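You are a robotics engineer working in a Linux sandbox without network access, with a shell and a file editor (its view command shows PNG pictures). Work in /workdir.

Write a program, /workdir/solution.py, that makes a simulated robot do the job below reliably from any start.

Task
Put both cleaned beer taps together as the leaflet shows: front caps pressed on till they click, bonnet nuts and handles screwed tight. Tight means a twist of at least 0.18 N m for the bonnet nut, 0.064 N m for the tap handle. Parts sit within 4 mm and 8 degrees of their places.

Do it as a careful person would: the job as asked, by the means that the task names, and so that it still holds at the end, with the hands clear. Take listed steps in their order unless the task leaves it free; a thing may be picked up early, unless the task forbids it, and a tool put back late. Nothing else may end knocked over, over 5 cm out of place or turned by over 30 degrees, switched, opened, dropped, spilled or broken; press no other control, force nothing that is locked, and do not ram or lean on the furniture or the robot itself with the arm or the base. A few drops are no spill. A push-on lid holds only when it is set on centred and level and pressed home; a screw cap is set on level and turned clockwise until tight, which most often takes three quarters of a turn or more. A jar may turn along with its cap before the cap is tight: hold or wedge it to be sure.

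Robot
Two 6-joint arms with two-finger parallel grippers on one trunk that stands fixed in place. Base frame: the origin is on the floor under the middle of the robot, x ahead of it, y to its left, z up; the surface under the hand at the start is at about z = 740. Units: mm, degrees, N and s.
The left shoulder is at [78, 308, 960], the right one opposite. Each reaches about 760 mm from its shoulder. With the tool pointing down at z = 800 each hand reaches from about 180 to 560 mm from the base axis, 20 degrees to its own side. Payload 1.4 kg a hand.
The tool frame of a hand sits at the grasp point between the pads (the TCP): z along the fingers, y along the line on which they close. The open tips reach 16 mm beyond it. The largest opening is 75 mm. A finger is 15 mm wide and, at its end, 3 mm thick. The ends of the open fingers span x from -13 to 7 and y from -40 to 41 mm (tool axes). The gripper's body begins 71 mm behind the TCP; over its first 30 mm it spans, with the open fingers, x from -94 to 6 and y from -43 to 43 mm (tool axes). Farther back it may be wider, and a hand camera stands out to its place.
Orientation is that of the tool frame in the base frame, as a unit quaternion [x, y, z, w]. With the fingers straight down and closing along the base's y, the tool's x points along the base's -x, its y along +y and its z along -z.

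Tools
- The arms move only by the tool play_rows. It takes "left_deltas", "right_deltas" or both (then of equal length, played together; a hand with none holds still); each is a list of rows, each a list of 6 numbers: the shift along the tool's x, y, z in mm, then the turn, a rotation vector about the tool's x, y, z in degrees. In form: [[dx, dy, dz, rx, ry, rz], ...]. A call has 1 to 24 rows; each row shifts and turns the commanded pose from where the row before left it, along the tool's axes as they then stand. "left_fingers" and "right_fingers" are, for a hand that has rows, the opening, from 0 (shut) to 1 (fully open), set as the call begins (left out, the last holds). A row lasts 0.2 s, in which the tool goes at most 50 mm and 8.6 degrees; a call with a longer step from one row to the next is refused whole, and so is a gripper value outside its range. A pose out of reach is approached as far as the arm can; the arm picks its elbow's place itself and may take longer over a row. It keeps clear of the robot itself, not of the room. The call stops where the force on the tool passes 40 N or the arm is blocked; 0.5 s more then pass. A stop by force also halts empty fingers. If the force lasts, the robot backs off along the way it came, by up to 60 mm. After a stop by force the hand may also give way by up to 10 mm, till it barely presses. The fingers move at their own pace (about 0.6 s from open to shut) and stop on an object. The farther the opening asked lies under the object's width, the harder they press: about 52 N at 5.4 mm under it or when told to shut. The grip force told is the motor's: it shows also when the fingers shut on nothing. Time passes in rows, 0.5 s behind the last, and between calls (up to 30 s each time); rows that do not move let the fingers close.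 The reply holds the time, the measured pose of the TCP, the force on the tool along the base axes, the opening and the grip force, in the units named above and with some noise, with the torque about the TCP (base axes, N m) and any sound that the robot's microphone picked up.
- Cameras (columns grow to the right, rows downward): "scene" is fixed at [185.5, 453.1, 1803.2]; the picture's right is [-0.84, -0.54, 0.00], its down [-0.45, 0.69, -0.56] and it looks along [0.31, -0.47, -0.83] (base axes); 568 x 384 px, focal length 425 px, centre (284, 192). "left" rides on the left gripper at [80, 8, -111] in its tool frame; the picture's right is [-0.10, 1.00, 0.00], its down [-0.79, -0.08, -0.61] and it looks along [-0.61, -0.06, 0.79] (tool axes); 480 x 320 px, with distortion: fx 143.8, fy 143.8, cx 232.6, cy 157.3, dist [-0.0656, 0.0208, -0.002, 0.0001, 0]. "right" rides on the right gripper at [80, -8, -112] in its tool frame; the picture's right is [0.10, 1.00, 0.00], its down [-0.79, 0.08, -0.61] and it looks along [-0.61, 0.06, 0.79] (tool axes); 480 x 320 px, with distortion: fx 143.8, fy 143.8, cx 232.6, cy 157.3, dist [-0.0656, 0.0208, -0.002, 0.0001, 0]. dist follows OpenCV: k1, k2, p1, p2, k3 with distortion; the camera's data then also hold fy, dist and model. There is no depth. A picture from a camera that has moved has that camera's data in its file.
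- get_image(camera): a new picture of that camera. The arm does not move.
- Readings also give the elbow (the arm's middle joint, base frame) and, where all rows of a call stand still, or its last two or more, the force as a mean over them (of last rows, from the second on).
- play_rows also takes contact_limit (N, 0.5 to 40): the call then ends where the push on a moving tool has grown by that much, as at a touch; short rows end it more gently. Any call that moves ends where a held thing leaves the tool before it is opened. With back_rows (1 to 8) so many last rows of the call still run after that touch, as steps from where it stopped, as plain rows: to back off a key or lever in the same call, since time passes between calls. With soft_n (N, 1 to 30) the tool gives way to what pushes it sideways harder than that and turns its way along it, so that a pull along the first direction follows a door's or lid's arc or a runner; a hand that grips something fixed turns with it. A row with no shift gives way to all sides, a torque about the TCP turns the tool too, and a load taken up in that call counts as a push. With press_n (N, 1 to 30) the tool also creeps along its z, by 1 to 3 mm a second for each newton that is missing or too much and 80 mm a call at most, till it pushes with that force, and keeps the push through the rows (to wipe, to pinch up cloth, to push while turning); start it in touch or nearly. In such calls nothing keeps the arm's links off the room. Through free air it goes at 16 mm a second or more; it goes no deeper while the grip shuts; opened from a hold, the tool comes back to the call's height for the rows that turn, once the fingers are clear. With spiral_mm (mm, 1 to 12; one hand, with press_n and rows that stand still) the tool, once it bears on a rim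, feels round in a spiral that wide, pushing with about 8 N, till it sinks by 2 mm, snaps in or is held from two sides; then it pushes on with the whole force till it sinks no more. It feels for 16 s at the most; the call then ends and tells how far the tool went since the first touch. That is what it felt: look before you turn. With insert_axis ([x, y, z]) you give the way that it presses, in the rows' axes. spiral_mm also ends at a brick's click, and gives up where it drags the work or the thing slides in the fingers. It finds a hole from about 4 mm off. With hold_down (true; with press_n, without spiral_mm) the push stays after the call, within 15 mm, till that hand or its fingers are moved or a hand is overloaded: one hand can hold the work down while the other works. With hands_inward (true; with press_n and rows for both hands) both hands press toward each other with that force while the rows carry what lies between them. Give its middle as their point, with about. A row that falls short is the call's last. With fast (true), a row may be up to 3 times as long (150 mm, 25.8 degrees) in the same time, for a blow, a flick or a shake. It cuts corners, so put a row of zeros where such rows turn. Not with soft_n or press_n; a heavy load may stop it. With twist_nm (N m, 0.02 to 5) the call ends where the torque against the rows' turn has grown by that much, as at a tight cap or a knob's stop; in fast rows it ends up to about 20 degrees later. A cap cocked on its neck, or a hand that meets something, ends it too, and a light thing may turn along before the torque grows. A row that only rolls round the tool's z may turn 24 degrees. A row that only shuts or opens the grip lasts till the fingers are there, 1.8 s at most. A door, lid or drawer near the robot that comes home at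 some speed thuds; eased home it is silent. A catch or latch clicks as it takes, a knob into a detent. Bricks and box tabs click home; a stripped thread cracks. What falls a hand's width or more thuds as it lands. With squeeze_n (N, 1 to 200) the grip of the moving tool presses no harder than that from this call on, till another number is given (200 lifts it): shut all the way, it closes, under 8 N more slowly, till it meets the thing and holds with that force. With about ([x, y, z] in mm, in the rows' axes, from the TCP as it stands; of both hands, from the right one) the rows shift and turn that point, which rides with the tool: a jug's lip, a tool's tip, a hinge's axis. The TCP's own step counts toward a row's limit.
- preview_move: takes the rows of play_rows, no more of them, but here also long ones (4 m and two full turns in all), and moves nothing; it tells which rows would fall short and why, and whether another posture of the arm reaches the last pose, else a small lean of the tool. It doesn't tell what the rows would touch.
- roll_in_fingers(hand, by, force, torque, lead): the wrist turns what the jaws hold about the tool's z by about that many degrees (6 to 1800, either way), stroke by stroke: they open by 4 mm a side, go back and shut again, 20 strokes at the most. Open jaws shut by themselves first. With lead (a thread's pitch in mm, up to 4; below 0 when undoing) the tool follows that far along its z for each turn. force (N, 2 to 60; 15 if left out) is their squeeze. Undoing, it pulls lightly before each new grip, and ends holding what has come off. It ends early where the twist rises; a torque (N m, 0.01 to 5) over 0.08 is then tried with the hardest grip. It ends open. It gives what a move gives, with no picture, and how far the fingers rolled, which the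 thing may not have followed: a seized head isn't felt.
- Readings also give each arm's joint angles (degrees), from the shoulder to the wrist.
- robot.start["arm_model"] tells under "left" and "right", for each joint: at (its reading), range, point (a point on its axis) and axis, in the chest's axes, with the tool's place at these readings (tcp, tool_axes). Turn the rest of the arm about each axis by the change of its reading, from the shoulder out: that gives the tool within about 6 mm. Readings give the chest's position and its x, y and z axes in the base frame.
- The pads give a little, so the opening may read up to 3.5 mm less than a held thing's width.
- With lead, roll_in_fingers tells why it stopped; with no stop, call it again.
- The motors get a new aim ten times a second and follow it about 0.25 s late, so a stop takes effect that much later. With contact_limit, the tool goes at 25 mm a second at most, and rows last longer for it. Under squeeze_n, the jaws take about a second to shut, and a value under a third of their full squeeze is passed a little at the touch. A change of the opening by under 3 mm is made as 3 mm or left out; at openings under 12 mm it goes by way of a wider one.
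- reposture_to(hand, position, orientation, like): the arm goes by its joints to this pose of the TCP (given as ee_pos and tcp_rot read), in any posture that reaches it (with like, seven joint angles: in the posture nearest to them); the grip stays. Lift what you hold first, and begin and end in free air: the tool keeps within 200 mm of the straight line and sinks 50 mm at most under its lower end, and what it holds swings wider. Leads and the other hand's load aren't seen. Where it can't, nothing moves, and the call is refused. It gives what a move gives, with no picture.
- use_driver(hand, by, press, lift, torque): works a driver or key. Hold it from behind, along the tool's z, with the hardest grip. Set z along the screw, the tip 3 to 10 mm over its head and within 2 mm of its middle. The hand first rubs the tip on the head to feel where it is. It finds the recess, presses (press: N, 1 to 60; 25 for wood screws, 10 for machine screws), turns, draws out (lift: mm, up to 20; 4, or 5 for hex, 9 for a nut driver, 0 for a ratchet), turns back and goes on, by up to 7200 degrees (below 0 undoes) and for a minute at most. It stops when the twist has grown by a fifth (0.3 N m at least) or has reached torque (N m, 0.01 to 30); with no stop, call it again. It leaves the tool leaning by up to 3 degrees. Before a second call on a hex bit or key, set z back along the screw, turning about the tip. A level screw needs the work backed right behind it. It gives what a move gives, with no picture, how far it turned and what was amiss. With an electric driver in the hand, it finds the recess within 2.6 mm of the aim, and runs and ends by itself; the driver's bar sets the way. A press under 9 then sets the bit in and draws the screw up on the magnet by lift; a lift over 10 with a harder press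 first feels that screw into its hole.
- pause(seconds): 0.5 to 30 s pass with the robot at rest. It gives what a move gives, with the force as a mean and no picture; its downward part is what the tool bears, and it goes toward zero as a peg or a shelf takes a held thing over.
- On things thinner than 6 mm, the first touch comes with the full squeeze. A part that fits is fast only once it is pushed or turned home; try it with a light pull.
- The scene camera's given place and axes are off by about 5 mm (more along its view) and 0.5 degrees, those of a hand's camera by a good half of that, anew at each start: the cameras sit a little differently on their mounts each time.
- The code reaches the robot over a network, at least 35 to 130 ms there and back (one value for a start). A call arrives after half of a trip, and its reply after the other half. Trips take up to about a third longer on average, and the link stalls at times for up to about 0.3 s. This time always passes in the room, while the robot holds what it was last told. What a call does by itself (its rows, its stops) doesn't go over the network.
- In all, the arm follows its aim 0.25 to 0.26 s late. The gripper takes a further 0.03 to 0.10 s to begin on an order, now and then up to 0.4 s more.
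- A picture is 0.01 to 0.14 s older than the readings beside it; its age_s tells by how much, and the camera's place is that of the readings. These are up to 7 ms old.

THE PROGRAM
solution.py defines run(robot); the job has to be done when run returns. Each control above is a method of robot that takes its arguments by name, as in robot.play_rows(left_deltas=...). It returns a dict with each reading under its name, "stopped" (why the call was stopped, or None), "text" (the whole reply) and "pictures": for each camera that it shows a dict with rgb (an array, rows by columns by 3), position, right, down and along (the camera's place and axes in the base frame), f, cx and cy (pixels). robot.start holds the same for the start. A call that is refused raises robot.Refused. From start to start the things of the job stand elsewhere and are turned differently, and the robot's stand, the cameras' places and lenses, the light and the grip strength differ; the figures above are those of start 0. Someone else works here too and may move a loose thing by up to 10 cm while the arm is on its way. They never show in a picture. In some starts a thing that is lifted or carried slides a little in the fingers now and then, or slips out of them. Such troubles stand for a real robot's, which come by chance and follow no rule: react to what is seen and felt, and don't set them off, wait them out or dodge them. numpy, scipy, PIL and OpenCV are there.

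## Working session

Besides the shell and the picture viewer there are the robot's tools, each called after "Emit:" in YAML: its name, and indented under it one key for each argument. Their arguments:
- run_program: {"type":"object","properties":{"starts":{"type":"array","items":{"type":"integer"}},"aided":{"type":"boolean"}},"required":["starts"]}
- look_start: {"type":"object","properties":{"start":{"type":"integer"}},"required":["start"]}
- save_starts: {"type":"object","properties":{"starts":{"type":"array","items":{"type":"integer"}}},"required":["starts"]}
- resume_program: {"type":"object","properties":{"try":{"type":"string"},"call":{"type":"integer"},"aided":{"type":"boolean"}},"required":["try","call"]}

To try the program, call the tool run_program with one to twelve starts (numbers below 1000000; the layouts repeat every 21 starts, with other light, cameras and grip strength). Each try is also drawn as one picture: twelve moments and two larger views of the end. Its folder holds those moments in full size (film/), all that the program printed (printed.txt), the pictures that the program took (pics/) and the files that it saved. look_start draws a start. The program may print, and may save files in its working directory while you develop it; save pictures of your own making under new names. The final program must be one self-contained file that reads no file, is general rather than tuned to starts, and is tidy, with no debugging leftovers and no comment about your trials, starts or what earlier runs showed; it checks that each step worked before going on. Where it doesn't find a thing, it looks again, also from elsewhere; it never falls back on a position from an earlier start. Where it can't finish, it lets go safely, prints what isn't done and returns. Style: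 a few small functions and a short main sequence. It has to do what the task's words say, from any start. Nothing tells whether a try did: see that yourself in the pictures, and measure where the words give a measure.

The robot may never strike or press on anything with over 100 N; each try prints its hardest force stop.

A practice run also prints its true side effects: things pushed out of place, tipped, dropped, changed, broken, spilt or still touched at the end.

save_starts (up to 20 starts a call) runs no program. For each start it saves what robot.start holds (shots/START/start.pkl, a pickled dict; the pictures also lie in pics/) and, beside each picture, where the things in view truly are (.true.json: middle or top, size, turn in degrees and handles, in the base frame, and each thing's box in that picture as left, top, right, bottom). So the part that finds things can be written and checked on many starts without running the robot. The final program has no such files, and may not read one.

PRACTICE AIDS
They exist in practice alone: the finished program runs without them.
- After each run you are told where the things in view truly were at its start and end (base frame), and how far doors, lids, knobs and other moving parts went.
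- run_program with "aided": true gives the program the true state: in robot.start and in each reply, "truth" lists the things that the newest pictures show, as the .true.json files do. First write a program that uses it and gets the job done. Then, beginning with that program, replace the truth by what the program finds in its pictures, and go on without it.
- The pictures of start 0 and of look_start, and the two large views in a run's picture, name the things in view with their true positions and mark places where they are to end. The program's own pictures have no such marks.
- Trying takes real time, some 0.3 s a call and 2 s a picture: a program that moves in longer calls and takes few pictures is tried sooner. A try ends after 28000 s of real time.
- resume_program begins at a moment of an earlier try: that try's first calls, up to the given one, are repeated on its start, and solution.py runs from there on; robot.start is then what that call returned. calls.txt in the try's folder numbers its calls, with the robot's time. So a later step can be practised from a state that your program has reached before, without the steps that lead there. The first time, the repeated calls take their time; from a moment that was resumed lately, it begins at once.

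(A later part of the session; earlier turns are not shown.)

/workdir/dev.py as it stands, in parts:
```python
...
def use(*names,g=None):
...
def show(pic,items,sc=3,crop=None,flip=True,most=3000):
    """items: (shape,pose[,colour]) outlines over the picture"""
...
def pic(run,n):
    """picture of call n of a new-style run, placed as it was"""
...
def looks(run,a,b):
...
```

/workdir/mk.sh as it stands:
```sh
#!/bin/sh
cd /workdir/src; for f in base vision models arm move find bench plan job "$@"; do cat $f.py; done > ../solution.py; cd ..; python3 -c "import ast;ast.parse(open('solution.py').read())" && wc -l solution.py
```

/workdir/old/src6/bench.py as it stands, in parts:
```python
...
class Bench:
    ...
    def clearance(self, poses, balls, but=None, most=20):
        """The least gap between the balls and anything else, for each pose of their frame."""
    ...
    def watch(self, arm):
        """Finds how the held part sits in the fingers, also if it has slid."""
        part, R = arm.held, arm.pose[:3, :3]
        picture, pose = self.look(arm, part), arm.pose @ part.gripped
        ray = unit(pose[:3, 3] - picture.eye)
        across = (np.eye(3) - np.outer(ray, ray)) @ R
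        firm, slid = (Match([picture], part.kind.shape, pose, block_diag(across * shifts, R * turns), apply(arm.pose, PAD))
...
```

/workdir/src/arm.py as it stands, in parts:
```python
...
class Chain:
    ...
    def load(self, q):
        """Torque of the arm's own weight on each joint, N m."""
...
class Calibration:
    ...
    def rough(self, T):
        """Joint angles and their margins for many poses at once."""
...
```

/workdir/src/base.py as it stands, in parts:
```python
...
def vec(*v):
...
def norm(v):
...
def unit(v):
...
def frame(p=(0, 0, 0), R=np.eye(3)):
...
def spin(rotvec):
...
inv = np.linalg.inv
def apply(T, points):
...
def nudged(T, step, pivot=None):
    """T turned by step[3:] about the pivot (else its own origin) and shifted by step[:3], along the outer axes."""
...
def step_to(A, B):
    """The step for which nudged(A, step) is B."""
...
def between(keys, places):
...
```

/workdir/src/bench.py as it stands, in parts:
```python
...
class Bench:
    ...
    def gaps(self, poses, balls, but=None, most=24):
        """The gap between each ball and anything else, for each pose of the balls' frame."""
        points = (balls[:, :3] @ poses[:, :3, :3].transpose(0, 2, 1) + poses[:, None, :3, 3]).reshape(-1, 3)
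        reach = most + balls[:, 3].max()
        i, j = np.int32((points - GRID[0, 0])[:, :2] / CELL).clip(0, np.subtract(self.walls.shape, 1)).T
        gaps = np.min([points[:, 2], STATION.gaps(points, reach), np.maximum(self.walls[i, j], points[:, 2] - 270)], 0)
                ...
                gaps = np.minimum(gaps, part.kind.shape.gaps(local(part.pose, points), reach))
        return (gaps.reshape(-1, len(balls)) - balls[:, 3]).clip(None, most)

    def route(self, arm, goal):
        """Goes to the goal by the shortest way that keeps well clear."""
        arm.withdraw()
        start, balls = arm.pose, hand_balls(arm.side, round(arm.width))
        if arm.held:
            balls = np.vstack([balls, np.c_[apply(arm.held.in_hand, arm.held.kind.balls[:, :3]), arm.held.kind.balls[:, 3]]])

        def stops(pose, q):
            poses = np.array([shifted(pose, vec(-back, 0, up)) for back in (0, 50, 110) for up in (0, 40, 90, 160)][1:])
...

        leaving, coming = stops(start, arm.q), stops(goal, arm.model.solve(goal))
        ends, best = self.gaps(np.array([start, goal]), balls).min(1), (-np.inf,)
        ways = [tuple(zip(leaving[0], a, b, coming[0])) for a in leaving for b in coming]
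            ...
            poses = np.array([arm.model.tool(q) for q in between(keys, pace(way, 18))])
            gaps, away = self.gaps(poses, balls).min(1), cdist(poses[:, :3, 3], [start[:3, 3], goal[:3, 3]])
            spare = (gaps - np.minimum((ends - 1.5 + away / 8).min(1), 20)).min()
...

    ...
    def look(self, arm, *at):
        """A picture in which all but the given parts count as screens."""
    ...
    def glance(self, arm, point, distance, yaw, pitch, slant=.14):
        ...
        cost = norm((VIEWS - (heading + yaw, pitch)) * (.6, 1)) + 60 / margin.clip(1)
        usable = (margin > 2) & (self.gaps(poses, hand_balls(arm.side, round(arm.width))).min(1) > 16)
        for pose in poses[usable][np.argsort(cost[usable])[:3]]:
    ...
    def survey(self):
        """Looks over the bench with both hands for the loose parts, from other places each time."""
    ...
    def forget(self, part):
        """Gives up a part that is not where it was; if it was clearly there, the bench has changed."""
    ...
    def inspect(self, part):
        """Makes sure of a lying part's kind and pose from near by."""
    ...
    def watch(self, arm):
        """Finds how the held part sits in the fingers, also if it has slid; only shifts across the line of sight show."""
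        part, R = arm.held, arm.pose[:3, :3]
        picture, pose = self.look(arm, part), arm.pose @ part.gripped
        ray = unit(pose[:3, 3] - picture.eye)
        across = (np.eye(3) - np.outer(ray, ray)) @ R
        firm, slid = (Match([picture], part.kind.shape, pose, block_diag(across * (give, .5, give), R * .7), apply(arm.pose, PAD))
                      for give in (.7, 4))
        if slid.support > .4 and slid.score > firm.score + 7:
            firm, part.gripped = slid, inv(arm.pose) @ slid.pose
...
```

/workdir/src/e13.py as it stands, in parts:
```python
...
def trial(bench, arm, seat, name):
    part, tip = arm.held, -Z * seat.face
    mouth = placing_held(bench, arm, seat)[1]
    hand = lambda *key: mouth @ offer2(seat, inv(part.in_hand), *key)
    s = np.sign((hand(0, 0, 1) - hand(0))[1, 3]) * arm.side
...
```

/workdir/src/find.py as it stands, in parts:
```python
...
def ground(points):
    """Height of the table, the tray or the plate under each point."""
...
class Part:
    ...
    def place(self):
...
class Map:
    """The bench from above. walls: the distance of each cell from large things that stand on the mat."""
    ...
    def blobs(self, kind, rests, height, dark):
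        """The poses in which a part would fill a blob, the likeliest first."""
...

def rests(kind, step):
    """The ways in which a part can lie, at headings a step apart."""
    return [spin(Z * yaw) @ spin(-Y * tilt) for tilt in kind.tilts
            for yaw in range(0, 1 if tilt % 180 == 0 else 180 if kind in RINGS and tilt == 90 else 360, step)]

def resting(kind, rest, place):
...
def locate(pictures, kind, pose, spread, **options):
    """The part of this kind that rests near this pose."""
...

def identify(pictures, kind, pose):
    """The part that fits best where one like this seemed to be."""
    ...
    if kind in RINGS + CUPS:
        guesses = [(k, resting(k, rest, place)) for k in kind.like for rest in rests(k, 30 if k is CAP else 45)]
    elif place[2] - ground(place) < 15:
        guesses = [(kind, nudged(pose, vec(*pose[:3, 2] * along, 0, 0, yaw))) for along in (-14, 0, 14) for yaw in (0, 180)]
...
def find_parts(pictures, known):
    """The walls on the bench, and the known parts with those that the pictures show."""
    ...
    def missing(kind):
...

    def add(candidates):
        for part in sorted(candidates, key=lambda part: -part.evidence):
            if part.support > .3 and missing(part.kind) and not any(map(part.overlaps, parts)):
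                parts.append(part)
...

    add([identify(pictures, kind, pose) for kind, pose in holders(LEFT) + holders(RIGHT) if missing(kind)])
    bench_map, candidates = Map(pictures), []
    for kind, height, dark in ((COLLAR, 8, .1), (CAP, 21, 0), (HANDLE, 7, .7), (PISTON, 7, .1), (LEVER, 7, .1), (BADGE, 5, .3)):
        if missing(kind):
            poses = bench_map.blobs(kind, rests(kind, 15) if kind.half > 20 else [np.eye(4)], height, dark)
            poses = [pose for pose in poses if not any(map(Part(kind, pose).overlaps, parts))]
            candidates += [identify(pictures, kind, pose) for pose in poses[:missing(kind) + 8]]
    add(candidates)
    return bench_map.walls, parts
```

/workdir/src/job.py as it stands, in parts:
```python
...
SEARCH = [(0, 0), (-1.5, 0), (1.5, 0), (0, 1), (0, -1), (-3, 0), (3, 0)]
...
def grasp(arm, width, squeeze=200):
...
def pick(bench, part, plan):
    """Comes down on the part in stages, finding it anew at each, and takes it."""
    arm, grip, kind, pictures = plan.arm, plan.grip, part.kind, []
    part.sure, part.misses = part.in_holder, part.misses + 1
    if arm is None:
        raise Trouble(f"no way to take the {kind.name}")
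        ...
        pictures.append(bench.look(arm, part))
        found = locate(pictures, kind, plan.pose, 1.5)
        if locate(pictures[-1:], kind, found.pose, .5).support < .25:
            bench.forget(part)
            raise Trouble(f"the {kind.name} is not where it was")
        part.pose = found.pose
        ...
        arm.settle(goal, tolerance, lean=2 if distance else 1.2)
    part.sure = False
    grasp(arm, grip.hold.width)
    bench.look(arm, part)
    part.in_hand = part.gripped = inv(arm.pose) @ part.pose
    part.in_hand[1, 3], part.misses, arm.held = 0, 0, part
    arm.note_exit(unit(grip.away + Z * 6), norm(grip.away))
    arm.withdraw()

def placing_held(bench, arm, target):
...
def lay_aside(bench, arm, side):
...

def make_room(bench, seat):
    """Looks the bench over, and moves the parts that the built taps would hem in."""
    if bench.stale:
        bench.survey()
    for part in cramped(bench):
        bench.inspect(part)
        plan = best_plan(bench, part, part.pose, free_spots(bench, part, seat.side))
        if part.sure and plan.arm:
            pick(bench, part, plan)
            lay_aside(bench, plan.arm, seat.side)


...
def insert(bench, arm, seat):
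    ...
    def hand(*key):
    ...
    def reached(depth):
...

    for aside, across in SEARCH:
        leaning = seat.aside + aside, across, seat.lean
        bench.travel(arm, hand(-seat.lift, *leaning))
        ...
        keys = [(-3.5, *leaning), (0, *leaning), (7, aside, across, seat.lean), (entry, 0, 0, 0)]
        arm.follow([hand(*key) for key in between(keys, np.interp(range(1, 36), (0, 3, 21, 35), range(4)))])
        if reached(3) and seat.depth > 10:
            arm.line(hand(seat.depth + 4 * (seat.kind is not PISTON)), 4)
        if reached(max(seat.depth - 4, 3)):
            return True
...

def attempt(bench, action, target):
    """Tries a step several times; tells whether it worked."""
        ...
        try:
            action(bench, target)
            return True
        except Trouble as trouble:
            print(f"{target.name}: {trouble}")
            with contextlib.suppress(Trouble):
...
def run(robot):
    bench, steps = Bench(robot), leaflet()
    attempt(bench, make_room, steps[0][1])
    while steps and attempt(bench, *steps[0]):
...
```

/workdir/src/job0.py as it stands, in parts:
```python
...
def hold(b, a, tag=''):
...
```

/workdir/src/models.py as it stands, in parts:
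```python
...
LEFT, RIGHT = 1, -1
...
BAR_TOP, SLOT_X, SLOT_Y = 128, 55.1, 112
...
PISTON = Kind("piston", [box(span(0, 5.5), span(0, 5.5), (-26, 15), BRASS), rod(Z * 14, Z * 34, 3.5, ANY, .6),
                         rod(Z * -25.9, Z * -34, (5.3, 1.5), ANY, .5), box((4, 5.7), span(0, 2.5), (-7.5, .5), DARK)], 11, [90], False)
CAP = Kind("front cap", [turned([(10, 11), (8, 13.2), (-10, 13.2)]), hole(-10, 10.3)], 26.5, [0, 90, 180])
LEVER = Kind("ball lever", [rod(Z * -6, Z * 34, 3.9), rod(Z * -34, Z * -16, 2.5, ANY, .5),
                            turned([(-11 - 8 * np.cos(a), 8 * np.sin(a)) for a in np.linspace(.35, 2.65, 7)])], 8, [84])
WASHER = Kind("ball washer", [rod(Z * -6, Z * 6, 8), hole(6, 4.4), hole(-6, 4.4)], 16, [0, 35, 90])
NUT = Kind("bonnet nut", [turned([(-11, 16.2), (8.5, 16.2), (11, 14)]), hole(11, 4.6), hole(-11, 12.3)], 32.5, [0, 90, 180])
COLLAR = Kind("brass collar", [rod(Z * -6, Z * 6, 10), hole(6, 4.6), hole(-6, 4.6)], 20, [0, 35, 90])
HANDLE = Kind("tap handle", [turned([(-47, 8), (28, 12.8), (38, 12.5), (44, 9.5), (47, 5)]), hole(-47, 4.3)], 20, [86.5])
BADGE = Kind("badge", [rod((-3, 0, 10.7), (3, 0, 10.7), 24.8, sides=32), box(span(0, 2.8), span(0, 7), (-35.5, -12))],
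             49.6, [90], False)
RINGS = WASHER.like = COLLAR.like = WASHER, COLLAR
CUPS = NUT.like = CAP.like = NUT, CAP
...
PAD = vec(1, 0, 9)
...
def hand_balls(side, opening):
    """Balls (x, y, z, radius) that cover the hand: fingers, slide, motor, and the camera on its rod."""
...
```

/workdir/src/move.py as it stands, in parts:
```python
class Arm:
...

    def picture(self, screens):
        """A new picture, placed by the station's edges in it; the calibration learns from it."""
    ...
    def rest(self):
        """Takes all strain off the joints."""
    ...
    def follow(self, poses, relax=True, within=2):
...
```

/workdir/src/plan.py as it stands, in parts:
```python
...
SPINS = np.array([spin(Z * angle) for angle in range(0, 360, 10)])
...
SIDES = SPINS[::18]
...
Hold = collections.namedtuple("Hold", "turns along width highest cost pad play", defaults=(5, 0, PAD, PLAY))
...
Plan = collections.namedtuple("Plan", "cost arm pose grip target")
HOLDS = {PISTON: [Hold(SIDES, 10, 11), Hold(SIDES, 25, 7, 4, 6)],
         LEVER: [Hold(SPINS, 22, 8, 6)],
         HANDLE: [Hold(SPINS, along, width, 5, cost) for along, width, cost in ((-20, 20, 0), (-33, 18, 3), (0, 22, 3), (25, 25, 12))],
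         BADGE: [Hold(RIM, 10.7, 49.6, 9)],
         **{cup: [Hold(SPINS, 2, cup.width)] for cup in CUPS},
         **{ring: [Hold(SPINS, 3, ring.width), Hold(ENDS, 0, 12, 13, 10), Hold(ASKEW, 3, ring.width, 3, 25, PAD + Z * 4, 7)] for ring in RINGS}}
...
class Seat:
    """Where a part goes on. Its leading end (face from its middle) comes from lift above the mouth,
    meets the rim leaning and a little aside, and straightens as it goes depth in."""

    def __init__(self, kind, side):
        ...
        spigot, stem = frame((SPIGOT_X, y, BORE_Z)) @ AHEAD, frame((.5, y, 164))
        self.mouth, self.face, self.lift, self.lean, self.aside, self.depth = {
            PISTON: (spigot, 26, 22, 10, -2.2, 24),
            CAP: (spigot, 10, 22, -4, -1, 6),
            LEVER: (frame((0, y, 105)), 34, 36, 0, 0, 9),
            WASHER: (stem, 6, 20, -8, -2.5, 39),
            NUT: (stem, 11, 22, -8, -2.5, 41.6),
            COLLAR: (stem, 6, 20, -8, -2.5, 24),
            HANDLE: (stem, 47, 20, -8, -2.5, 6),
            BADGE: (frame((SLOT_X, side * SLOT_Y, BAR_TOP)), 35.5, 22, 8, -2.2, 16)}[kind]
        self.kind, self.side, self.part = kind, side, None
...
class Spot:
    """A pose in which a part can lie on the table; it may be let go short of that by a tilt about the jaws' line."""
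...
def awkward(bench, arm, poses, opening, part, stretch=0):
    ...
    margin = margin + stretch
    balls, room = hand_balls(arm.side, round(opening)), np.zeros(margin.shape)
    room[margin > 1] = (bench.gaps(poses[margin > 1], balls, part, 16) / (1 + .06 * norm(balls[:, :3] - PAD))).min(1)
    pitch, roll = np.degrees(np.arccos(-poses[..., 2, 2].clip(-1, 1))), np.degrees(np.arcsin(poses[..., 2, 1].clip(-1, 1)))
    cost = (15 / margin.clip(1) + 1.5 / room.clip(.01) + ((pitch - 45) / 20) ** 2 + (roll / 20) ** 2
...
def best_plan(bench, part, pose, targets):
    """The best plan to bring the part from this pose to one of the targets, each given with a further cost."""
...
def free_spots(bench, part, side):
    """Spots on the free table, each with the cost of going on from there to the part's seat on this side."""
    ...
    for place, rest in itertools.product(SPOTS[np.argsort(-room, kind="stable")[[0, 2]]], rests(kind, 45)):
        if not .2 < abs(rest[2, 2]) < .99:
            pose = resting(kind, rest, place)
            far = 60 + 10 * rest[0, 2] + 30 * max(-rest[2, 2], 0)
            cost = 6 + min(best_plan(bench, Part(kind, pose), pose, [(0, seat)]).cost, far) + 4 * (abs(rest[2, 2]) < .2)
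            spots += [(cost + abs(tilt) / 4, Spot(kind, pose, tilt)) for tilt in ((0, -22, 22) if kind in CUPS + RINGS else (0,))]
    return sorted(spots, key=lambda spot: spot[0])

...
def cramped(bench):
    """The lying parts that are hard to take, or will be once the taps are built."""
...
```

```bash
cd /workdir; export OMP_NUM_THREADS=1 OPENBLAS_NUM_THREADS=1; cat sub.py; cat > ed1.py <<'EOF'
from sub import sub
# rings lean only on edges
sub('models', '16, [0, 35, 90])', '16, [0, 90])')
sub('models', '20, [0, 35, 90])', '20, [0, 90])')
sub('find', '''def rests(kind, step):
    """The ways in which a part can lie, at headings a step apart."""
    return [spin(Z * yaw) @ spin(-Y * tilt) for tilt in kind.tilts
''', '''def rests(kind, step, on_edge=False):
    """The ways in which a part can lie, at headings a step apart; a ring may lean on an edge."""
    return [spin(Z * yaw) @ spin(-Y * tilt) for tilt in kind.tilts + [35] * (on_edge and kind in RINGS)
''')
sub('find', '''        guesses = [(k, resting(k, rest, place)) for k in kind.like for rest in rests(k, 30 if k is CAP else 45)]
''', '''        on_edge = len(set(ground(place + 11 * np.array([X, Y, -X, -Y])))) > 1
        guesses = [(k, resting(k, rest, place)) for k in kind.like for rest in rests(k, 30 if k is CAP else 45, on_edge)]
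''')
sub('plan', '''        if not .2 < abs(rest[2, 2]) < .99:
            pose = resting(kind, rest, place)
            far = 60 + 10 * rest[0, 2] + 30 * max(-rest[2, 2], 0)
            cost = 6 + min(best_plan(bench, Part(kind, pose), pose, [(0, seat)]).cost, far) + 4 * (abs(rest[2, 2]) < .2)
            spots += [(cost + abs(tilt) / 4, Spot(kind, pose, tilt)) for tilt in ((0, -22, 22) if kind in CUPS + RINGS else (0,))]
''', '''        pose = resting(kind, rest, place)
        far = 60 + 10 * rest[0, 2] + 30 * max(-rest[2, 2], 0)
        cost = 6 + min(best_plan(bench, Part(kind, pose), pose, [(0, seat)]).cost, far) + 4 * (abs(rest[2, 2]) < .2)
        spots += [(cost + abs(tilt) / 4, Spot(kind, pose, tilt)) for tilt in ((0, -22, 22) if kind in CUPS + RINGS else (0,))]
''')
# tracking across the line of sight
sub('find', '''def identify(pictures''', '''def track(pictures, kind, pose, shifts, turns, pivot=None):
    """The match of a part near this pose in pictures from one side, where only shifts across the line of sight show."""
    ray = unit(pose[:3, 3] - pictures[-1].eye)
    return Match(pictures, kind.shape, pose, block_diag((np.eye(3) - np.outer(ray, ray)) @ shifts, np.eye(3) * turns), pivot)


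def identify(pictures''')
sub('bench', '''        """Finds how the held part sits in the fingers, also if it has slid; only shifts across the line of sight show."""
        part, R = arm.held, arm.pose[:3, :3]
        picture, pose = self.look(arm, part), arm.pose @ part.gripped
        ray = unit(pose[:3, 3] - picture.eye)
        across = (np.eye(3) - np.outer(ray, ray)) @ R
        firm, slid = (Match([picture], part.kind.shape, pose, block_diag(across * (give, .5, give), R * .7), apply(arm.pose, PAD))
                      for give in (.7, 4))
''', '''        """Finds how the held part sits in the fingers, also if it has slid."""
        part = arm.held
        picture, pose = self.look(arm, part), arm.pose @ part.gripped
        firm, slid = (track([picture], part.kind, pose, arm.pose[:3, :3] * (give, .5, give), .7, apply(arm.pose, PAD)) for give in (.7, 4))
''')
sub('job', "    part.sure, part.misses = part.in_holder, part.misses + 1\n", "    part.sure, part.misses = False, part.misses + 1\n")
sub('job', '''        found = locate(pictures, kind, plan.pose, 1.5)
        if locate(pictures[-1:], kind, found.pose, .5).support < .25:
            bench.forget(part)
            raise''', '''        found = track(pictures, kind, plan.pose, np.eye(3) * 1.5, 1.5)
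        last = track(pictures[-1:], kind, found.pose, np.eye(3) * .5, .5)
        if last.seen > 25 and last.support < (.25 if kind is PISTON else .41) - .05 * part.misses or abs(found.step[2]) > 3 + part.misses:
            raise''')
sub('job', '''    part.sure = False
    grasp(arm, grip.hold.width)
    bench.look(arm, part)
    part.in_hand = part.gripped = inv(arm.pose) @ part.pose
    part.in_hand[1, 3], part.misses, arm.held = 0, 0, part
''', '''    grasp(arm, grip.hold.width)
    bench.look(arm, part)
    off = step_to(inv(grip.tool), inv(arm.pose) @ part.pose)
    part.in_hand = part.gripped = nudged(inv(grip.tool), off * (1, 0, 1, 0, 1, 0))  # the pads put the rest right
    part.misses, arm.held = 0, part
''')
sub('plan', '''HOLDS = {PISTON: [Hold(SIDES, 10, 11), Hold(SIDES, 25, 7, 4, 6)],
         LEVER: [Hold(SPINS, 22, 8, 6)],''', '''HOLDS = {PISTON: [Hold(SIDES, 10, 11, 8), Hold(SIDES, 25, 7, 7, 6)],
         LEVER: [Hold(SPINS, 22, 8, 7)],''')
# deeper search for what is missing
sub('find', '''    def add(candidates):
        for part in sorted(candidates, key=lambda part: -part.evidence):
            if part.support > .3 and''', '''    def add(candidates, least):
        for part in sorted(candidates, key=lambda part: -part.evidence):
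            if part.support > least and''')
sub('find', '''if missing(kind)])
    bench_map, candidates = Map(pictures), []
    for kind, height, dark in ((COLLAR, 8, .1), (CAP, 21, 0), (HANDLE, 7, .7), (PISTON, 7, .1), (LEVER, 7, .1), (BADGE, 5, .3)):
        if missing(kind):
            poses = bench_map.blobs(kind, rests(kind, 15) if kind.half > 20 else [np.eye(4)], height, dark)
            poses = [pose for pose in poses if not any(map(Part(kind, pose).overlaps, parts))]
            candidates += [identify(pictures, kind, pose) for pose in poses[:missing(kind) + 8]]
    add(candidates)
''', '''if missing(kind)], .3)
    bench_map = Map(pictures)
    for most, least in ((10, .42), (36, .3)):
        candidates = []
        for kind, height, dark in ((COLLAR, 8, .1), (CAP, 21, 0), (HANDLE, 7, .7), (PISTON, 7, .1), (LEVER, 7, .1), (BADGE, 5, .3)):
            if missing(kind):
                poses = bench_map.blobs(kind, rests(kind, 15) if kind.half > 20 else [np.eye(4)], height, dark)
                poses = [pose for pose in poses if not any(map(Part(kind, pose).overlaps, parts))]
                candidates += [identify(pictures, kind, pose) for pose in poses[:most]]
        add(candidates, least)
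''')
# the wrist's motor
sub('move', '''    def picture(self, screens):''', '''    def balls(self, poses, opening, load=None):
        """For each tool pose, balls that cover the hand, its load, and the motor that swings round at the wrist."""
        balls, roll = hand_balls(self.side, round(opening)), np.radians(self.model.rough(poses)[0][:, 5])
        if load:
            balls = np.vstack([balls, np.c_[apply(load.in_hand, load.kind.balls[:, :3]), load.kind.balls[:, 3]]])
        motor = vec(-44, 0, -166, 35) - 65 * np.c_[np.cos(roll), self.side * np.sin(roll)] @ np.eye(2, 4)
        return np.hstack([np.tile(balls, (len(poses), 1, 1)), motor[:, None]])

    def picture(self, screens):''')
sub('bench', '''        points = (balls[:, :3] @ poses[:, :3, :3].transpose(0, 2, 1) + poses[:, None, :3, 3]).reshape(-1, 3)
        reach = most + balls[:, 3].max()
''', '''        points = (balls[..., :3] @ poses[:, :3, :3].transpose(0, 2, 1) + poses[:, None, :3, 3]).reshape(-1, 3)
        reach = most + balls[..., 3].max(initial=0)
''')
sub('bench', "(gaps.reshape(-1, len(balls)) - balls[:, 3])", "(gaps.reshape(-1, balls.shape[-2]) - balls[..., 3])")
sub('bench', '''        start, balls = arm.pose, hand_balls(arm.side, round(arm.width))
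        if arm.held:
            balls = np.vstack([balls, np.c_[apply(arm.held.in_hand, arm.held.kind.balls[:, :3]), arm.held.kind.balls[:, 3]]])

''', '''        start = arm.pose

''')
sub('bench', '''    def route(self, arm, goal):''', '''    def clearance(self, arm, poses):
        return self.gaps(poses, arm.balls(poses, arm.width, arm.held)).min(1)

    def route(self, arm, goal):''')
sub('bench', "self.gaps(np.array([start, goal]), balls).min(1), (-np.inf,)", "self.clearance(arm, np.array([start, goal])), (-np.inf,)")
sub('bench', "gaps, away = self.gaps(poses, balls).min(1), cdist", "gaps, away = self.clearance(arm, poses), cdist")
sub('bench', "(self.gaps(poses, hand_balls(arm.side, round(arm.width))).min(1) > 16)", "(self.clearance(arm, poses) > 16)")
sub('plan', '''    balls, room = hand_balls(arm.side, round(opening)), np.zeros(margin.shape)
    room[margin > 1] = (bench.gaps(poses[margin > 1], balls, part, 16) / (1 + .06 * norm(balls[:, :3] - PAD))).min(1)
''', '''    balls, room = arm.balls(poses[margin > 1], opening), np.zeros(margin.shape)
    room[margin > 1] = (bench.gaps(poses[margin > 1], balls, part, 16) / (1 + .06 * norm(balls[..., :3] - PAD))).min(1)
''')
# sway
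sub('plan', '''    meets the rim leaning and a little aside, and straightens as it goes depth in."""''', '''    meets the rim leaning and a little aside, sways across it, and straightens as it goes depth in."""''')
sub('plan', '''        self.mouth, self.face, self.lift, self.lean, self.aside, self.depth = {
            PISTON: (spigot, 26, 22, 10, -2.2, 24),
            CAP: (spigot, 10, 22, -4, -1, 6),
            LEVER: (frame((0, y, 105)), 34, 36, 0, 0, 9),
            WASHER: (stem, 6, 20, -8, -2.5, 39),
            NUT: (stem, 11, 22, -8, -2.5, 41.6),
            COLLAR: (stem, 6, 20, -8, -2.5, 24),
            HANDLE: (stem, 47, 20, -8, -2.5, 6),
            BADGE: (frame((SLOT_X, side * SLOT_Y, BAR_TOP)), 35.5, 22, 8, -2.2, 16)}[kind]''', '''        self.mouth, self.face, self.lift, self.lean, self.aside, self.sway, self.depth = {
            PISTON: (spigot, 26, 22, 10, -3.7, 5, 24),
            CAP: (spigot, 10, 22, -4, -1, 0, 6),
            LEVER: (frame((0, y, 105)), 34, 36, 0, 0, 0, 9),
            WASHER: (stem, 6, 20, -8, -2.5, 0, 39),
            NUT: (stem, 11, 22, -8, -2.5, 0, 41.6),
            COLLAR: (stem, 6, 20, -8, -2.5, 0, 24),
            HANDLE: (stem, 47, 20, -8, -2.5, 0, 6),
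            BADGE: (frame((SLOT_X, side * SLOT_Y, BAR_TOP)), 35.5, 22, 8, -2.2, 0, 16)}[kind]''')
sub('job', '''    for aside, across in SEARCH:
''', '''    for n, (aside, across) in enumerate(SEARCH):
''')
sub('job', '''        arm.follow([hand(*key) for key in between(keys, np.interp(range(1, 36), (0, 3, 21, 35), range(4)))])
''', '''        keys = between(keys, np.interp(rows, (0, 5, 31, 45), range(4)))
        keys[:, 2] += seat.sway * (-1) ** n * np.interp(rows, (3, 27, 39), (.4, 1, 0)) * np.sin(rows * np.pi / 6)
        arm.follow([hand(*key) for key in keys])
''')
sub('job', "    mouth = placing_held(bench, arm, seat)[1]\n", "    mouth, rows = placing_held(bench, arm, seat)[1], np.arange(1, 46)\n")
sub('job', "        if reached(max(seat.depth - 4, 3)):", "        if reached(max(seat.depth - 4, 4.2 - n / 4)):")
sub('job', '''def make_room(bench, seat):
    """Looks the bench over, and moves the parts that the built taps would hem in."""
    if bench.stale:
        bench.survey()
    for part in cramped(bench):
        bench.inspect(part)
        plan = best_plan(bench, part, part.pose, free_spots(bench, part, seat.side))
        if part.sure and plan.arm:
            pick(bench, part, plan)
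            lay_aside(bench, plan.arm, seat.side)
''', '''def take_stock(bench):
    """Looks the bench over, more than once if parts are missing."""
    for _ in range(3):
        bench.survey()
        for part in [part for part in bench.parts if part.support < .42]:
            bench.inspect(part)
        if len(bench.parts) == 2 * len(HOLDS):
            return


def make_room(bench):
    """Moves the parts that the built taps would hem in."""
    for arm in bench.arms.values():
        if arm.held:
            lay_aside(bench, arm, arm.side)
    if bench.stale:
        take_stock(bench)
    for part in cramped(bench):
        bench.inspect(part)
        plan = best_plan(bench, part, part.pose, free_spots(bench, part, LEFT))
        if part.sure and plan.arm:
            pick(bench, part, plan)
            lay_aside(bench, plan.arm, LEFT)
''')
sub('job', '''def attempt(bench, action, target):''', '''def attempt(bench, action, *target):''')
sub('job', '''            action(bench, target)
''', '''            action(bench, *target)
''')
sub('job', '''print(f"{target.name}: {trouble}")''', '''print("Trouble:", trouble)''')
sub('job', "    attempt(bench, make_room, steps[0][1])", "    attempt(bench, make_room)")
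sub('aid', "attempt(bench, make_room, steps[0][1])", "attempt(bench, make_room)")
EOF
python3 ed1.py && ./mk.sh aid; cat t29.py; cat t46.py
```

```text
def sub(f,a,b):
    f='/workdir/src/%s.py'%f if '.' not in f else f
    s=open(f).read();assert s.count(a)==1,(f,a,s.count(a));open(f,'w').write(s.replace(a,b))
1674 solution.py
"""t29.py THRESHOLD L...: planner on true layouts; a trailing r reverses lying handles and caps"""
from dev import *
use('base','vision','models','arm','move','find','bench','plan','job')
import geo,os
from layouts import layout
def fmt(v, n=1): return '[' + ' '.join(f'{x:.{n}f}' for x in np.ravel(v)) + ']'
def ang(T): return f"y{np.degrees(np.arctan2(T[1,2],T[0,2])):.0f}p{np.degrees(np.arccos(-T[2,2])):.0f}r{np.degrees(np.arcsin(T[2,1])):.0f}{'F' if T[2,0]>0 else ''}"
R27=['027_start%d'%s for s in (45,46,49,50,51,53,54,57,58,61)]
KINDS = {'valve piston': PISTON, 'front cap': CAP, 'ball lever': LEVER, 'ball washer': WASHER, 'bonnet nut': NUT, 'brass collar': COLLAR, 'tap handle': HANDLE}
HIDDEN={4:(66,-171),7:(90,234),8:(151,125),11:(10,421),12:(114,354),16:(13,168)}
Arm.reposture=lambda *a:None
runs={int(r.split('start')[1])%21:r for r in R27+R28}
def walls(L):
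    return pickle.load(open(f'cache/{runs.get(L,runs[9])}.pkl','rb'))[0]
def bench_of(L,rev=False):
    class R: start=pickle.load(open(f'shots/{L}/start.pkl','rb'))
    O=geo.off(L)+(555,-100,740);globals()['find_station']=lambda p:frame(O)
    b=Bench(R());b.walls=walls(L);b.parts=[p for p in b.parts if p.kind in(LEVER,BADGE)]
    for t in layout(L):
        k=KINDS.get(t['name'])
        if k in(None,LEVER): continue
        c=t['centre']-O;yaw=t['yaw']+90;tilt=t['tilt']
        if k is PISTON: tilt=90
        if k is CAP or (k is HANDLE and tilt>45): yaw=(yaw+90)%180-90+180*rev
        if k in RINGS and 10<tilt<80: yaw=t['yaw']
        if k in RINGS and tilt==180: tilt=0
        if tilt==0: yaw=0
        b.parts.append(Part(k,shifted(spin(Z*yaw)@spin(-Y*tilt),c)))
    if L in HIDDEN: b.parts.append(Part(WASHER,frame((*HIDDEN[L],6))))
    for side in(1,-1):
        if not any(p.kind is PISTON and p.place[1]*side>0 for p in b.parts): b.parts.append(Part(*holders(side)[0]))
    return b
def chain(b,p,seat,first=None):
    o=f'{seat.name} {fmt(p.place,0)} {fmt(p.pose[:3,2])}'
    for k in range(4):
        plan=first if first and not k else plan_fetch(b,p,seat)
        if plan.arm is None: o+=' NONE';break
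        g=plan.grip;T=placing(b,plan.arm,p,g.tool,g.hold.width,plan.target)[1]
        o+=f' | {plan.cost:.0f} {plan.arm.name[0]} g{g.cost:.0f} w{g.hold.width} {"" if norm(g.away-Z*30)<1 else fmt(g.away,0)}{ang(plan.pose@g.tool)}>{ang(T@g.tool)}'
        if plan.target is seat: break
        p.pose=plan.target.pose;o+=f' to {fmt(p.place[:2],0)}{fmt(p.pose[:3,2])}t{plan.target.tilt}'
        if first: break
    return o,k,plan
if __name__=='__main__':
  for A in sys.argv[2:]:
    L=int(A.rstrip('r'));b=bench_of(L,A[-1]=='r');t=time.time();out=[]
    for p in cramped(b):
        seat=Seat(p.kind,1 if p.place[1]>0 else -1);out.append('CRAMPED '+chain(b,p,seat,best_plan(b,p,p.pose,free_spots(b,p,seat.side)))[0])
    for action,seat in leaflet():
        if action is screw:
            a,poses=plan_strokes(b,seat.part,vec(*seat.mouth[:2,3],THREADS[seat.kind][0]))
            seat.part.pose=seat.pose(THREADS[seat.kind][1])
            if len(poses)<13 or sys.argv[1]=='0': out.append(f'screw {seat.name} {a.name} {ang(poses[0])} {len(poses)}')
        if action is push_home: seat.part.pose=seat.pose(27)
        if action is not put_on: continue
        c=[p for p in b.parts if not p.fitted and p.kind is seat.kind]
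        if not c: out.append('missing '+seat.name);seat.part=Part(seat.kind,seat.pose());continue
        p=seat.part=max(c,key=lambda p:seat.side*p.place[1])
        o,k,plan=chain(b,p,seat)
        if k or plan.cost>float(sys.argv[1]): out.append(o)
        p.pose=seat.pose();p.fitted=True
    print(f'L{A} {time.time()-t:.0f}s',*out,sep='\n  ',flush=True)
from dev import *
use('base','vision','models','arm','move','find','bench','aid')
ims=[]
for run in (R28+['027_start%d'%s for s in (45,46,49,50,51,53,54,57,58,61)])[int(sys.argv[1])::2]:
    P=[p for p in pics(run) if p.tag in('home2' if run[2]=='8' else 'home','survey') or p.tag=='near' and sys.argv[2]=='near']
    for p in P: p.screens.append((STATION,np.eye(4),-1))
    D=load(run);O=D['notes'][0][2];T={}
    for p in [p for p in P if p.tag!='near']:
        for t in p.truth:
            if t['name'] in KINDS: T[t['name'],tuple(np.round(t['centre'],-1))]=(KINDS[t['name']],true_pose(t,O))
    T=list(T.values());t=time.time();M,parts=find_parts(P,[]);out=[run,f'{time.time()-t:.0f}s',len(T)];used=[]
    for k,Tt in T:
        n=min(parts,key=lambda p:norm(p.place-Tt[:3,3]));d=norm(n.place-Tt[:3,3])
        if d>8: out.append(f'\n   MISSED {k.name} {fmt(Tt[:3,3],0)}');continue
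        used.append(n)
        if n.kind is not k or k is not HANDLE and abs(n.pose[:3,2]@Tt[:3,2])<.95 or d>3.5 or n.support<.35: out.append(f'\n   {k.name} {fmt(Tt[:3,3],0)} as {n.kind.name} d{d:.1f} c{n.pose[:3,2]@Tt[:3,2]:.2f} s{n.support:.2f}')
    out+=[f'F {p.kind.name.split()[1]}{fmt(p.place[:2],0)}{p.support:.2f}/{p.evidence:.1f}' for p in parts if p not in used];out.insert(3,fmt(sorted(p.evidence for p in used)[:5]))
    print(*out)
    im=cv2.cvtColor((M.solid(8,.1).clip(0,1)*255).astype(np.uint8),cv2.COLOR_GRAY2BGR);im[M.walls<1,0]=160
    for k,p in T: cv2.circle(im,(int((p[1,3]+580)/2),int((p[0,3]+256)/2)),1,(0,0,255),-1)
    ims.append(label(np.ascontiguousarray(im[::-1,::-1]),run))
sheet(ims,2,f'pics/m{sys.argv[1]}.png')
```

```bash
cd /workdir; export OMP_NUM_THREADS=1 OPENBLAS_NUM_THREADS=1; cat > t71.py <<'EOF'
"""t71.py i n RUN..: first survey of each try, again"""
from dev import *
use('base','vision','models','arm','move','find')
KINDS = {'valve piston': PISTON, 'front cap': CAP, 'ball lever': LEVER, 'ball washer': WASHER, 'bonnet nut': NUT, 'brass collar': COLLAR, 'tap handle': HANDLE, 'beer badge': BADGE, 'water badge': BADGE}
for d in sorted(sum([glob.glob(f'runs/{a}_*') for a in sys.argv[3:]],[]))[int(sys.argv[1])::int(sys.argv[2])]:
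    run=d[5:];D=load(run);end=int(next(l for l in open(d+'/dev.txt') if ' survey ' in l).split()[0]);P=[pic(run,n) for n in looks(run,0,end)];T={}
    for p in P:
        p.screens=p.screens[:2]
        for t in p.truth or []:
            if t['name'] in KINDS: T[t['name'],tuple(np.round(t['centre'],-1))]=(KINDS[t['name']],t['centre']-D['O'])
    t=time.time();M,parts=find_parts(P,[]);out=[run,f'{time.time()-t:.0f}s',len(T),len(parts)];used=[]
    for k,c in T.values():
        n=min(parts,key=lambda p:norm(p.place-c));e=norm(n.place-c)
        if e>8: out.append(f'MISSED {k.name} {c.round()}');continue
        used.append(n)
        if n.kind is not k or e>4.5 or n.support<.42: out.append(f'{k.name}>{n.kind.name} d{e:.1f} s{n.support:.2f}')
    print(*out,*[f'F {p.kind.name}{p.place.round()}{p.support:.2f}' for p in parts if p not in used],flush=True)
EOF
python3 t71.py 0 2 029 030 > /tmp/a & python3 t71.py 1 2 029 030 > /tmp/b; wait; cat /tmp/a /tmp/b
```

```text
029_start101 9s 16 16 ball lever>ball lever d2.1 s0.40
029_start89 22s 16 16 ball lever>ball lever d2.3 s0.38 front cap>front cap d2.8 s0.31 front cap>front cap d2.0 s0.39
030_start106 24s 16 16 front cap>front cap d1.7 s0.40 front cap>front cap d2.0 s0.36
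030_start109 24s 16 16
030_start112 21s 16 16 front cap>front cap d3.3 s0.41
030_start114 21s 16 16 front cap>front cap d1.8 s0.38
030_start117 26s 16 16 ball lever>ball lever d1.3 s0.35 ball lever>ball lever d1.9 s0.42 front cap>front cap d2.3 s0.37 front cap>front cap d4.2 s0.32
030_start123 9s 16 16
029_start84 12s 16 16
029_start94 11s 16 16
030_start108 22s 16 16
030_start111 12s 16 16
030_start113 12s 16 16
030_start116 12s 16 16
030_start120 12s 16 16 brass collar>ball washer d3.2 s0.42
030_start124 13s 16 16
```

```bash
cd /workdir; export OMP_NUM_THREADS=1 OPENBLAS_NUM_THREADS=1; python3 t29.py 14 3 4 6 > /tmp/a & python3 t29.py 14 8 12 13 > /tmp/b; wait; cat /tmp/a /tmp/b
```

```text
L3 8s
  CRAMPED left ball washer [34 86 12] [0.0 0.0 1.0] | 52 r g35 w16 [-19 1 23]y-4p40r-20F>y-34p40r-20F to [-205 0][0.0 0.0 1.0]t0
L4 10s
  CRAMPED left brass collar [139 28 6] [0.0 0.0 1.0] | 30 l g17 w20 [0 0 100]y-70p50r0>y-40p50r0 to [-160 0][0.0 0.0 1.0]t0
  right front cap [-152 -332 20] [-0.0 0.0 -1.0] | 22 r g3 w26.5 y111p35r0F>y77p57r-20 to [-160 0][0.0 1.0 0.0]t0 | 5 l g3 w26.5 y-90p45r-0>y0p45r-0
L6 6s
  CRAMPED right front cap [-128 -258 23] [-1.0 -0.0 0.0] NONE
L8 3s
L12 4s
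L13 4s
```

```bash
cd /workdir; grep -H "TROUBLE\|heard\|SLID" runs/029_*/dev.txt runs/030_*/dev.txt runs/031_*/dev.txt | grep -v "snap\|not where\|no way to\|does not go on\|SLID" | cut -c6-190 | head -50; grep -c SLID runs/03*/dev.txt | tr '\n' ' '
```

```text
029_start101/dev.txt:575 854s TROUBLE stopped in row 7 (left hand): the held thing left the tool; the commanded pose is now the measured one 0.57 [0.0 0.1 0.1]
029_start101/dev.txt:2437 3522s TROUBLE a pose is out of reach 0.55 [-0.6 -0.3 -1.4]
029_start101/dev.txt:2440 3525s TROUBLE a pose is out of reach 0.55 [-0.6 -0.3 -1.4]
029_start101/dev.txt:2442 3527s TROUBLE a pose is out of reach 0.55 [-0.6 -0.3 -1.4]
029_start101/dev.txt:2444 3529s TROUBLE a pose is out of reach 0.55 [-0.6 -0.3 -1.4]
029_start101/dev.txt:2446 3530s TROUBLE a pose is out of reach 0.55 [-0.6 -0.3 -1.4]
029_start101/dev.txt:2448 3532s TROUBLE a pose is out of reach 0.55 [-0.6 -0.3 -1.4]
029_start101/dev.txt:2450 3533s TROUBLE a pose is out of reach 0.55 [-0.6 -0.3 -1.4]
029_start84/dev.txt:2867 4031s TROUBLE the fingers missed the ball washer 0.53 [-0.0 0.0 -0.0]
029_start84/dev.txt:2926 4131s TROUBLE the fingers missed the ball washer 0.52 [0.1 -0.1 0.0]
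029_start84/dev.txt:2985 4232s TROUBLE the fingers missed the ball washer 0.58 [0.1 -0.2 0.0]
029_start84/dev.txt:3044 4335s TROUBLE the fingers missed the ball washer 0.50 [0.0 -0.1 0.0]
029_start84/dev.txt:3103 4436s TROUBLE the fingers missed the ball washer 0.62 [-0.0 -0.0 -0.0]
029_start84/dev.txt:3162 4536s TROUBLE the fingers missed the ball washer 0.46 [-0.0 0.1 -0.0]
029_start84/dev.txt:3167 4542s TROUBLE the fingers missed the ball washer 0.46 [-0.0 0.1 -0.0]
029_start89/dev.txt:747 1016s    ! play_rows None heard: thud
029_start89/dev.txt:749 1018s TROUBLE the ball lever is not at its place 0.08 [0.0 0.2 2.1]
029_start94/dev.txt:421 672s TROUBLE the tap handle does not sit right 0.67 [-0.5 -0.3 -3.0]
029_start94/dev.txt:424 675s TROUBLE no clear way 0.67 [-0.5 -0.3 -3.0]
029_start94/dev.txt:427 679s TROUBLE no clear way 0.67 [-0.5 -0.3 -3.0]
029_start94/dev.txt:430 683s TROUBLE no clear way 0.67 [-0.5 -0.3 -3.0]
029_start94/dev.txt:433 687s TROUBLE no clear way 0.67 [-0.5 -0.3 -3.0]
029_start94/dev.txt:436 691s TROUBLE no clear way 0.67 [-0.5 -0.3 -3.0]
029_start94/dev.txt:440 702s TROUBLE no clear way 0.67 [-0.5 -0.3 -3.0]
030_start108/dev.txt:944 1787s TROUBLE the piston is not at its stop 0.58 [1.2 -0.5 -0.5]
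030_start111/dev.txt:610 940s    ! play_rows None heard: thud, thud
030_start111/dev.txt:618 955s TROUBLE the tap handle does not sit at its place 0.07 [-0.1 0.0 -6.2]
030_start111/dev.txt:1238 1940s    ! play_rows None heard: pop
030_start111/dev.txt:1708 2632s TROUBLE stopped in row 7 (right hand): the held thing left the tool; the commanded pose is now the measured one 0.64 [0.2 -0.9 -0.3]
030_start112/dev.txt:935 1494s TROUBLE the piston is not at its stop 0.58 [0.3 -0.6 -0.3]
030_start113/dev.txt:125 210s TROUBLE the fingers missed the part 0.39 [-0.0 -0.4 -0.2]
030_start116/dev.txt:77 146s TROUBLE the piston is not at its stop 0.64 [0.3 -0.3 0.2]
030_start120/dev.txt:1056 1606s TROUBLE stopped in row 22 (right hand): the held thing left the tool; the commanded pose is now the measured one 0.63 [-0.1 -0.2 0.3]
030_start124/dev.txt:727 1149s    ! reposture_to None heard: pop
030_start124/dev.txt:892 1417s TROUBLE stopped in row 7 (right hand): the held thing left the tool; the commanded pose is now the measured one 0.64 [-0.6 0.5 0.1]
runs/030_start106/dev.txt:0 runs/030_start108/dev.txt:0 runs/030_start109/dev.txt:0 runs/030_start111/dev.txt:0 runs/030_start112/dev.txt:1 runs/030_start113/dev.txt:0 runs/030_start114/dev.txt:0 runs/030_start116/dev.txt:0 runs/030_start117/dev.txt:0 runs/030_start120/dev.txt:0 runs/030_start123/dev.txt:0 runs/030_start124/dev.txt:0 runs/031_start109/dev.txt:0 runs/031_start111/dev.txt:0 runs/031_start112/dev.txt:0 runs/031_start113/dev.txt:0 runs/031_start114/dev.txt:0 runs/031_start117/dev.txt:0 runs/031_start120/dev.txt:0 runs/031_start123/dev.txt:0 
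```

```bash
cd /workdir; for x in "030_start111 pop" "030_start124 pop" "030_start120 left.the" "030_start124 left.the" "030_start111 left.the" "029_start101 left.the"; do set -- $x; echo "== $1"; grep -B4 -A4 -m1 "$2" runs/$1/dev.txt | cut -c1-210; done; echo; grep -B3 -A3 "is not at its stop" runs/030_start11[26]/dev.txt | cut -c19-170;  grep -B3 -A2 "fingers missed" runs/030_start113/dev.txt | cut -c1-170
```

```text
== 030_start111
1199 1890s    out from [-38.9 -61.1 96.1]
1231 1924s   aim [-1.8 0.2 0.4 0.8 0.7 0.1] 0.50 [-44.3 -57.9 104.3] T[-45 -59 104]y-86t84 y1p40r1
1234 1933s   in [0.5 0.7 0.1]
1237 1938s    ! play_rows None heard: snap
1238 1940s    ! play_rows None heard: pop
1240 1941s    ! play_rows None heard: snap
1242 1944s   check T[-32 -58 100]y-90t90 0.48 [-0.2 0.3 -0.2]
1242 1944s #13 put_on right ball lever
1242 1944s   plan 3.8 right w8 y19p44r-1
== 030_start124
712 1123s   picked [-112.8 -299.4 29.1] T[-111 -299 60]y-81t91 Gerr [1.0 0.0 -0.2 0.2 -0.0 0.3]
720 1133s   aim [-0.8 0.7 0.0 0.1 -0.1 0.4] 0.53 [-43.2 -57.4 102.2] T[-44 -58 102]y-89t85 y1p37r0
722 1142s   in [0.0 -0.8 0.1]
725 1147s    ! play_rows None heard: snap
727 1149s    ! reposture_to None heard: pop
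728 1150s    ! play_rows None heard: snap
730 1152s   check T[-32 -58 99]y-90t90 0.55 [0.0 0.1 -0.2]
730 1152s #13 put_on right ball lever
730 1152s   plan 3.8 right w8 y22p46r2
== 030_start120
1042 1584s   inspect brass collar sure [63.9 -390.8 11.1] [0.56 -0.00 0.83] 0.62 T[63 -391 11]y127t41
1042 1584s   plan 6.4 right w20 y-15p27r-4
1051 1595s   grasp 18.6 [64.0 -390.8 13.6]
1053 1597s   picked [63.4 -390.9 11.1] T[62 -391 38]y125t41 Gerr [-0.9 0.0 0.2 -0.3 -0.4 0.1]
1055 1605s    ! play_rows stopped in row 22 (right hand): the held thing left the tool; the commanded pose is now the measured one stopped in row 22 (right hand): the held thing left the tool; the commanded pos
1056 1606s TROUBLE stopped in row 22 (right hand): the held thing left the tool; the commanded pose is now the measured one 0.63 [-0.1 -0.2 0.3]
1092 1672s survey badge[12 260 48]0.71 badge[13 -340 48]0.71 handle[7 -278 23]0.72 collar[-156 -53 6]0.61
1099 1690s   inspect brass collar sure [-155.1 -52.9 6.5] [-0.01 -0.01 1.00] 0.57 T[-156 -53 6]y179t0
1099 1690s   plan 4.5 right w20 y40p40r0
== 030_start124
870 1371s survey badge[12 260 48]0.74 badge[13 -341 48]0.63 handle[34 -271 22]0.69 nut[-18 -373 22]0.64 collar[-188 -113 6]0.67
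877 1399s   inspect bonnet nut sure [-18.2 -372.4 21.5] [-0.01 -0.01 1.00] 0.48 T[-18 -373 21]y-100t0
877 1399s   plan 3.7 right w32.5 y-9p41r0
888 1413s   grasp 31.9 [-19.7 -372.4 24.3]
891 1416s    ! play_rows stopped in row 7 (right hand): the held thing left the tool; the commanded pose is now the measured one stopped in row 7 (right hand): the held thing left the tool; the commanded pose i
892 1417s TROUBLE stopped in row 7 (right hand): the held thing left the tool; the commanded pose is now the measured one 0.64 [-0.6 0.5 0.1]
928 1484s survey badge[12 -340 48]0.71 badge[12 260 48]0.70 handle[33 -271 22]0.72 nut[-19 -367 22]0.64 collar[-189 -113 6]0.62
934 1513s   inspect bonnet nut sure [-18.9 -366.2 21.9] [-0.02 -0.00 1.00] 0.46 T[-19 -367 21]y-89t0
934 1513s   plan 3.7 right w32.5 y-10p41r0
== 030_start111
1689 2608s #18 put_on right tap handle
1696 2620s   inspect tap handle sure [12.0 -269.3 22.0] [-0.67 -0.74 0.05] 0.67 T[12 -269 21]y48t87
1696 2620s   plan 11.5 right w18 y49p37r1
1705 2629s   grasp 16.9 [34.0 -242.2 21.4]
1707 2631s    ! play_rows stopped in row 7 (right hand): the held thing left the tool; the commanded pose is now the measured one stopped in row 7 (right hand): the held thing left the tool; the commanded pose 
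1708 2632s TROUBLE stopped in row 7 (right hand): the held thing left the tool; the commanded pose is now the measured one 0.64 [0.2 -0.9 -0.3]
1745 2699s survey badge[11 260 49]0.66 badge[12 -340 48]0.65 handle[14 -262 22]0.66
1753 2718s   inspect tap handle sure [14.2 -262.1 21.9] [-0.63 -0.77 0.05] 0.67 T[14 -262 21]y-22t87
1753 2718s   plan 11.1 right w18 y51p42r0
== 029_start101
550 816s #5 put_on left bonnet nut
557 832s   inspect bonnet nut sure [-60.7 301.3 21.6] [-0.01 0.00 1.00] 0.53 T[-60 301 21]y-29t0
557 832s   plan 2.2 left y-10p51r-0
571 850s   grasp 31.3 [-63.4 302.1 24.4]
574 853s    ! play_rows stopped in row 7 (left hand): the held thing left the tool; the commanded pose is now the measured one stopped in row 7 (left hand): the held thing left the tool; the commanded pose is n
575 854s TROUBLE stopped in row 7 (left hand): the held thing left the tool; the commanded pose is now the measured one 0.57 [0.0 0.1 0.1]
606 909s survey badge[12 260 48]0.69 handle[12 360 58]0.77 badge[13 -340 48]0.63 handle[12 -240 58]0.68 piston[-129 -240 28]0.57 lever[-61 -240 48]0.42 nut[-74 303 21]0.57 nut[-59 -299 22]0.56 washer[-105 -437 
613 937s   inspect bonnet nut sure [-74.1 303.5 21.6] [-0.01 0.01 1.00] 0.51 T[-74 303 21]y28t0
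613 937s   plan 2.1 right y49p45r-1

dev.txt-918 1462s   aim [-2.0 -0.1 -0.1 -0.0 0.1 -0.2] 0.31 [-60.1 -58.0 99.6] T[-60 -58 99]y-90t10 y0p49r0
dev.txt-922 1474s   in [-0.7 0.5 -0.5]
dev.txt-925 1479s #11 g right piston
dev.txt:935 1494s TROUBLE the piston is not at its stop 0.58 [0.3 -0.6 -0.3]
dev.txt-948 1512s   pushed T[-4 -58 99]y-89t0
dev.txt-948 1512s #12 put_on right front cap
dev.txt-956 1528s   inspect front cap sure [-66.4 -282.5 24.8] [-0.97 0.25 -0.02] 0.47 T[-66 -282 23]y-103t90

dev.txt-59 112s   aim [0.0 0.0 0.3 0.1 -0.1 -0.4] 0.43 [-58.1 58.2 98.4] T[-57 58 98]y-90t10 y-0p44r-0
dev.txt-62 123s   in [-0.4 0.3 -0.1]
dev.txt-65 127s #1 g left piston
dev.txt:77 146s TROUBLE the piston is not at its stop 0.64 [0.3 -0.3 0.2]
dev.txt-89 162s   pushed T[-4 58 99]y-91t0
dev.txt-89 162s #2 put_on left front cap
dev.txt-96 173s   inspect front cap sure [-127.3 246.6 24.0] [-0.93 0.38 -0.01] 0.50 T[-127 247 23]y-112t90
98 171s #2 put_on left front cap
106 186s   inspect front cap sure [-53.4 239.3 24.5] [-0.87 0.49 -0.01] 0.40 T[-27 226 24]y-121t90
106 186s   plan 4.1 left w26.5 y-29p46r1
125 210s TROUBLE the fingers missed the part 0.39 [-0.0 -0.4 -0.2]
136 229s   inspect front cap GONE [-50.5 237.6 26.3] [-0.93 0.37 0.10] 0.40 T[-27 226 24]y-121t90
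169 285s survey badge[12 260 48]0.74 badge[12 -340 48]0.71 piston[-130 -239 28]0.57 lever[-60 -240 48]0.56 lever[-60 360 48]0.46 handle[2 -274 22]0.73 nut[-82 -349 22]0.5
```

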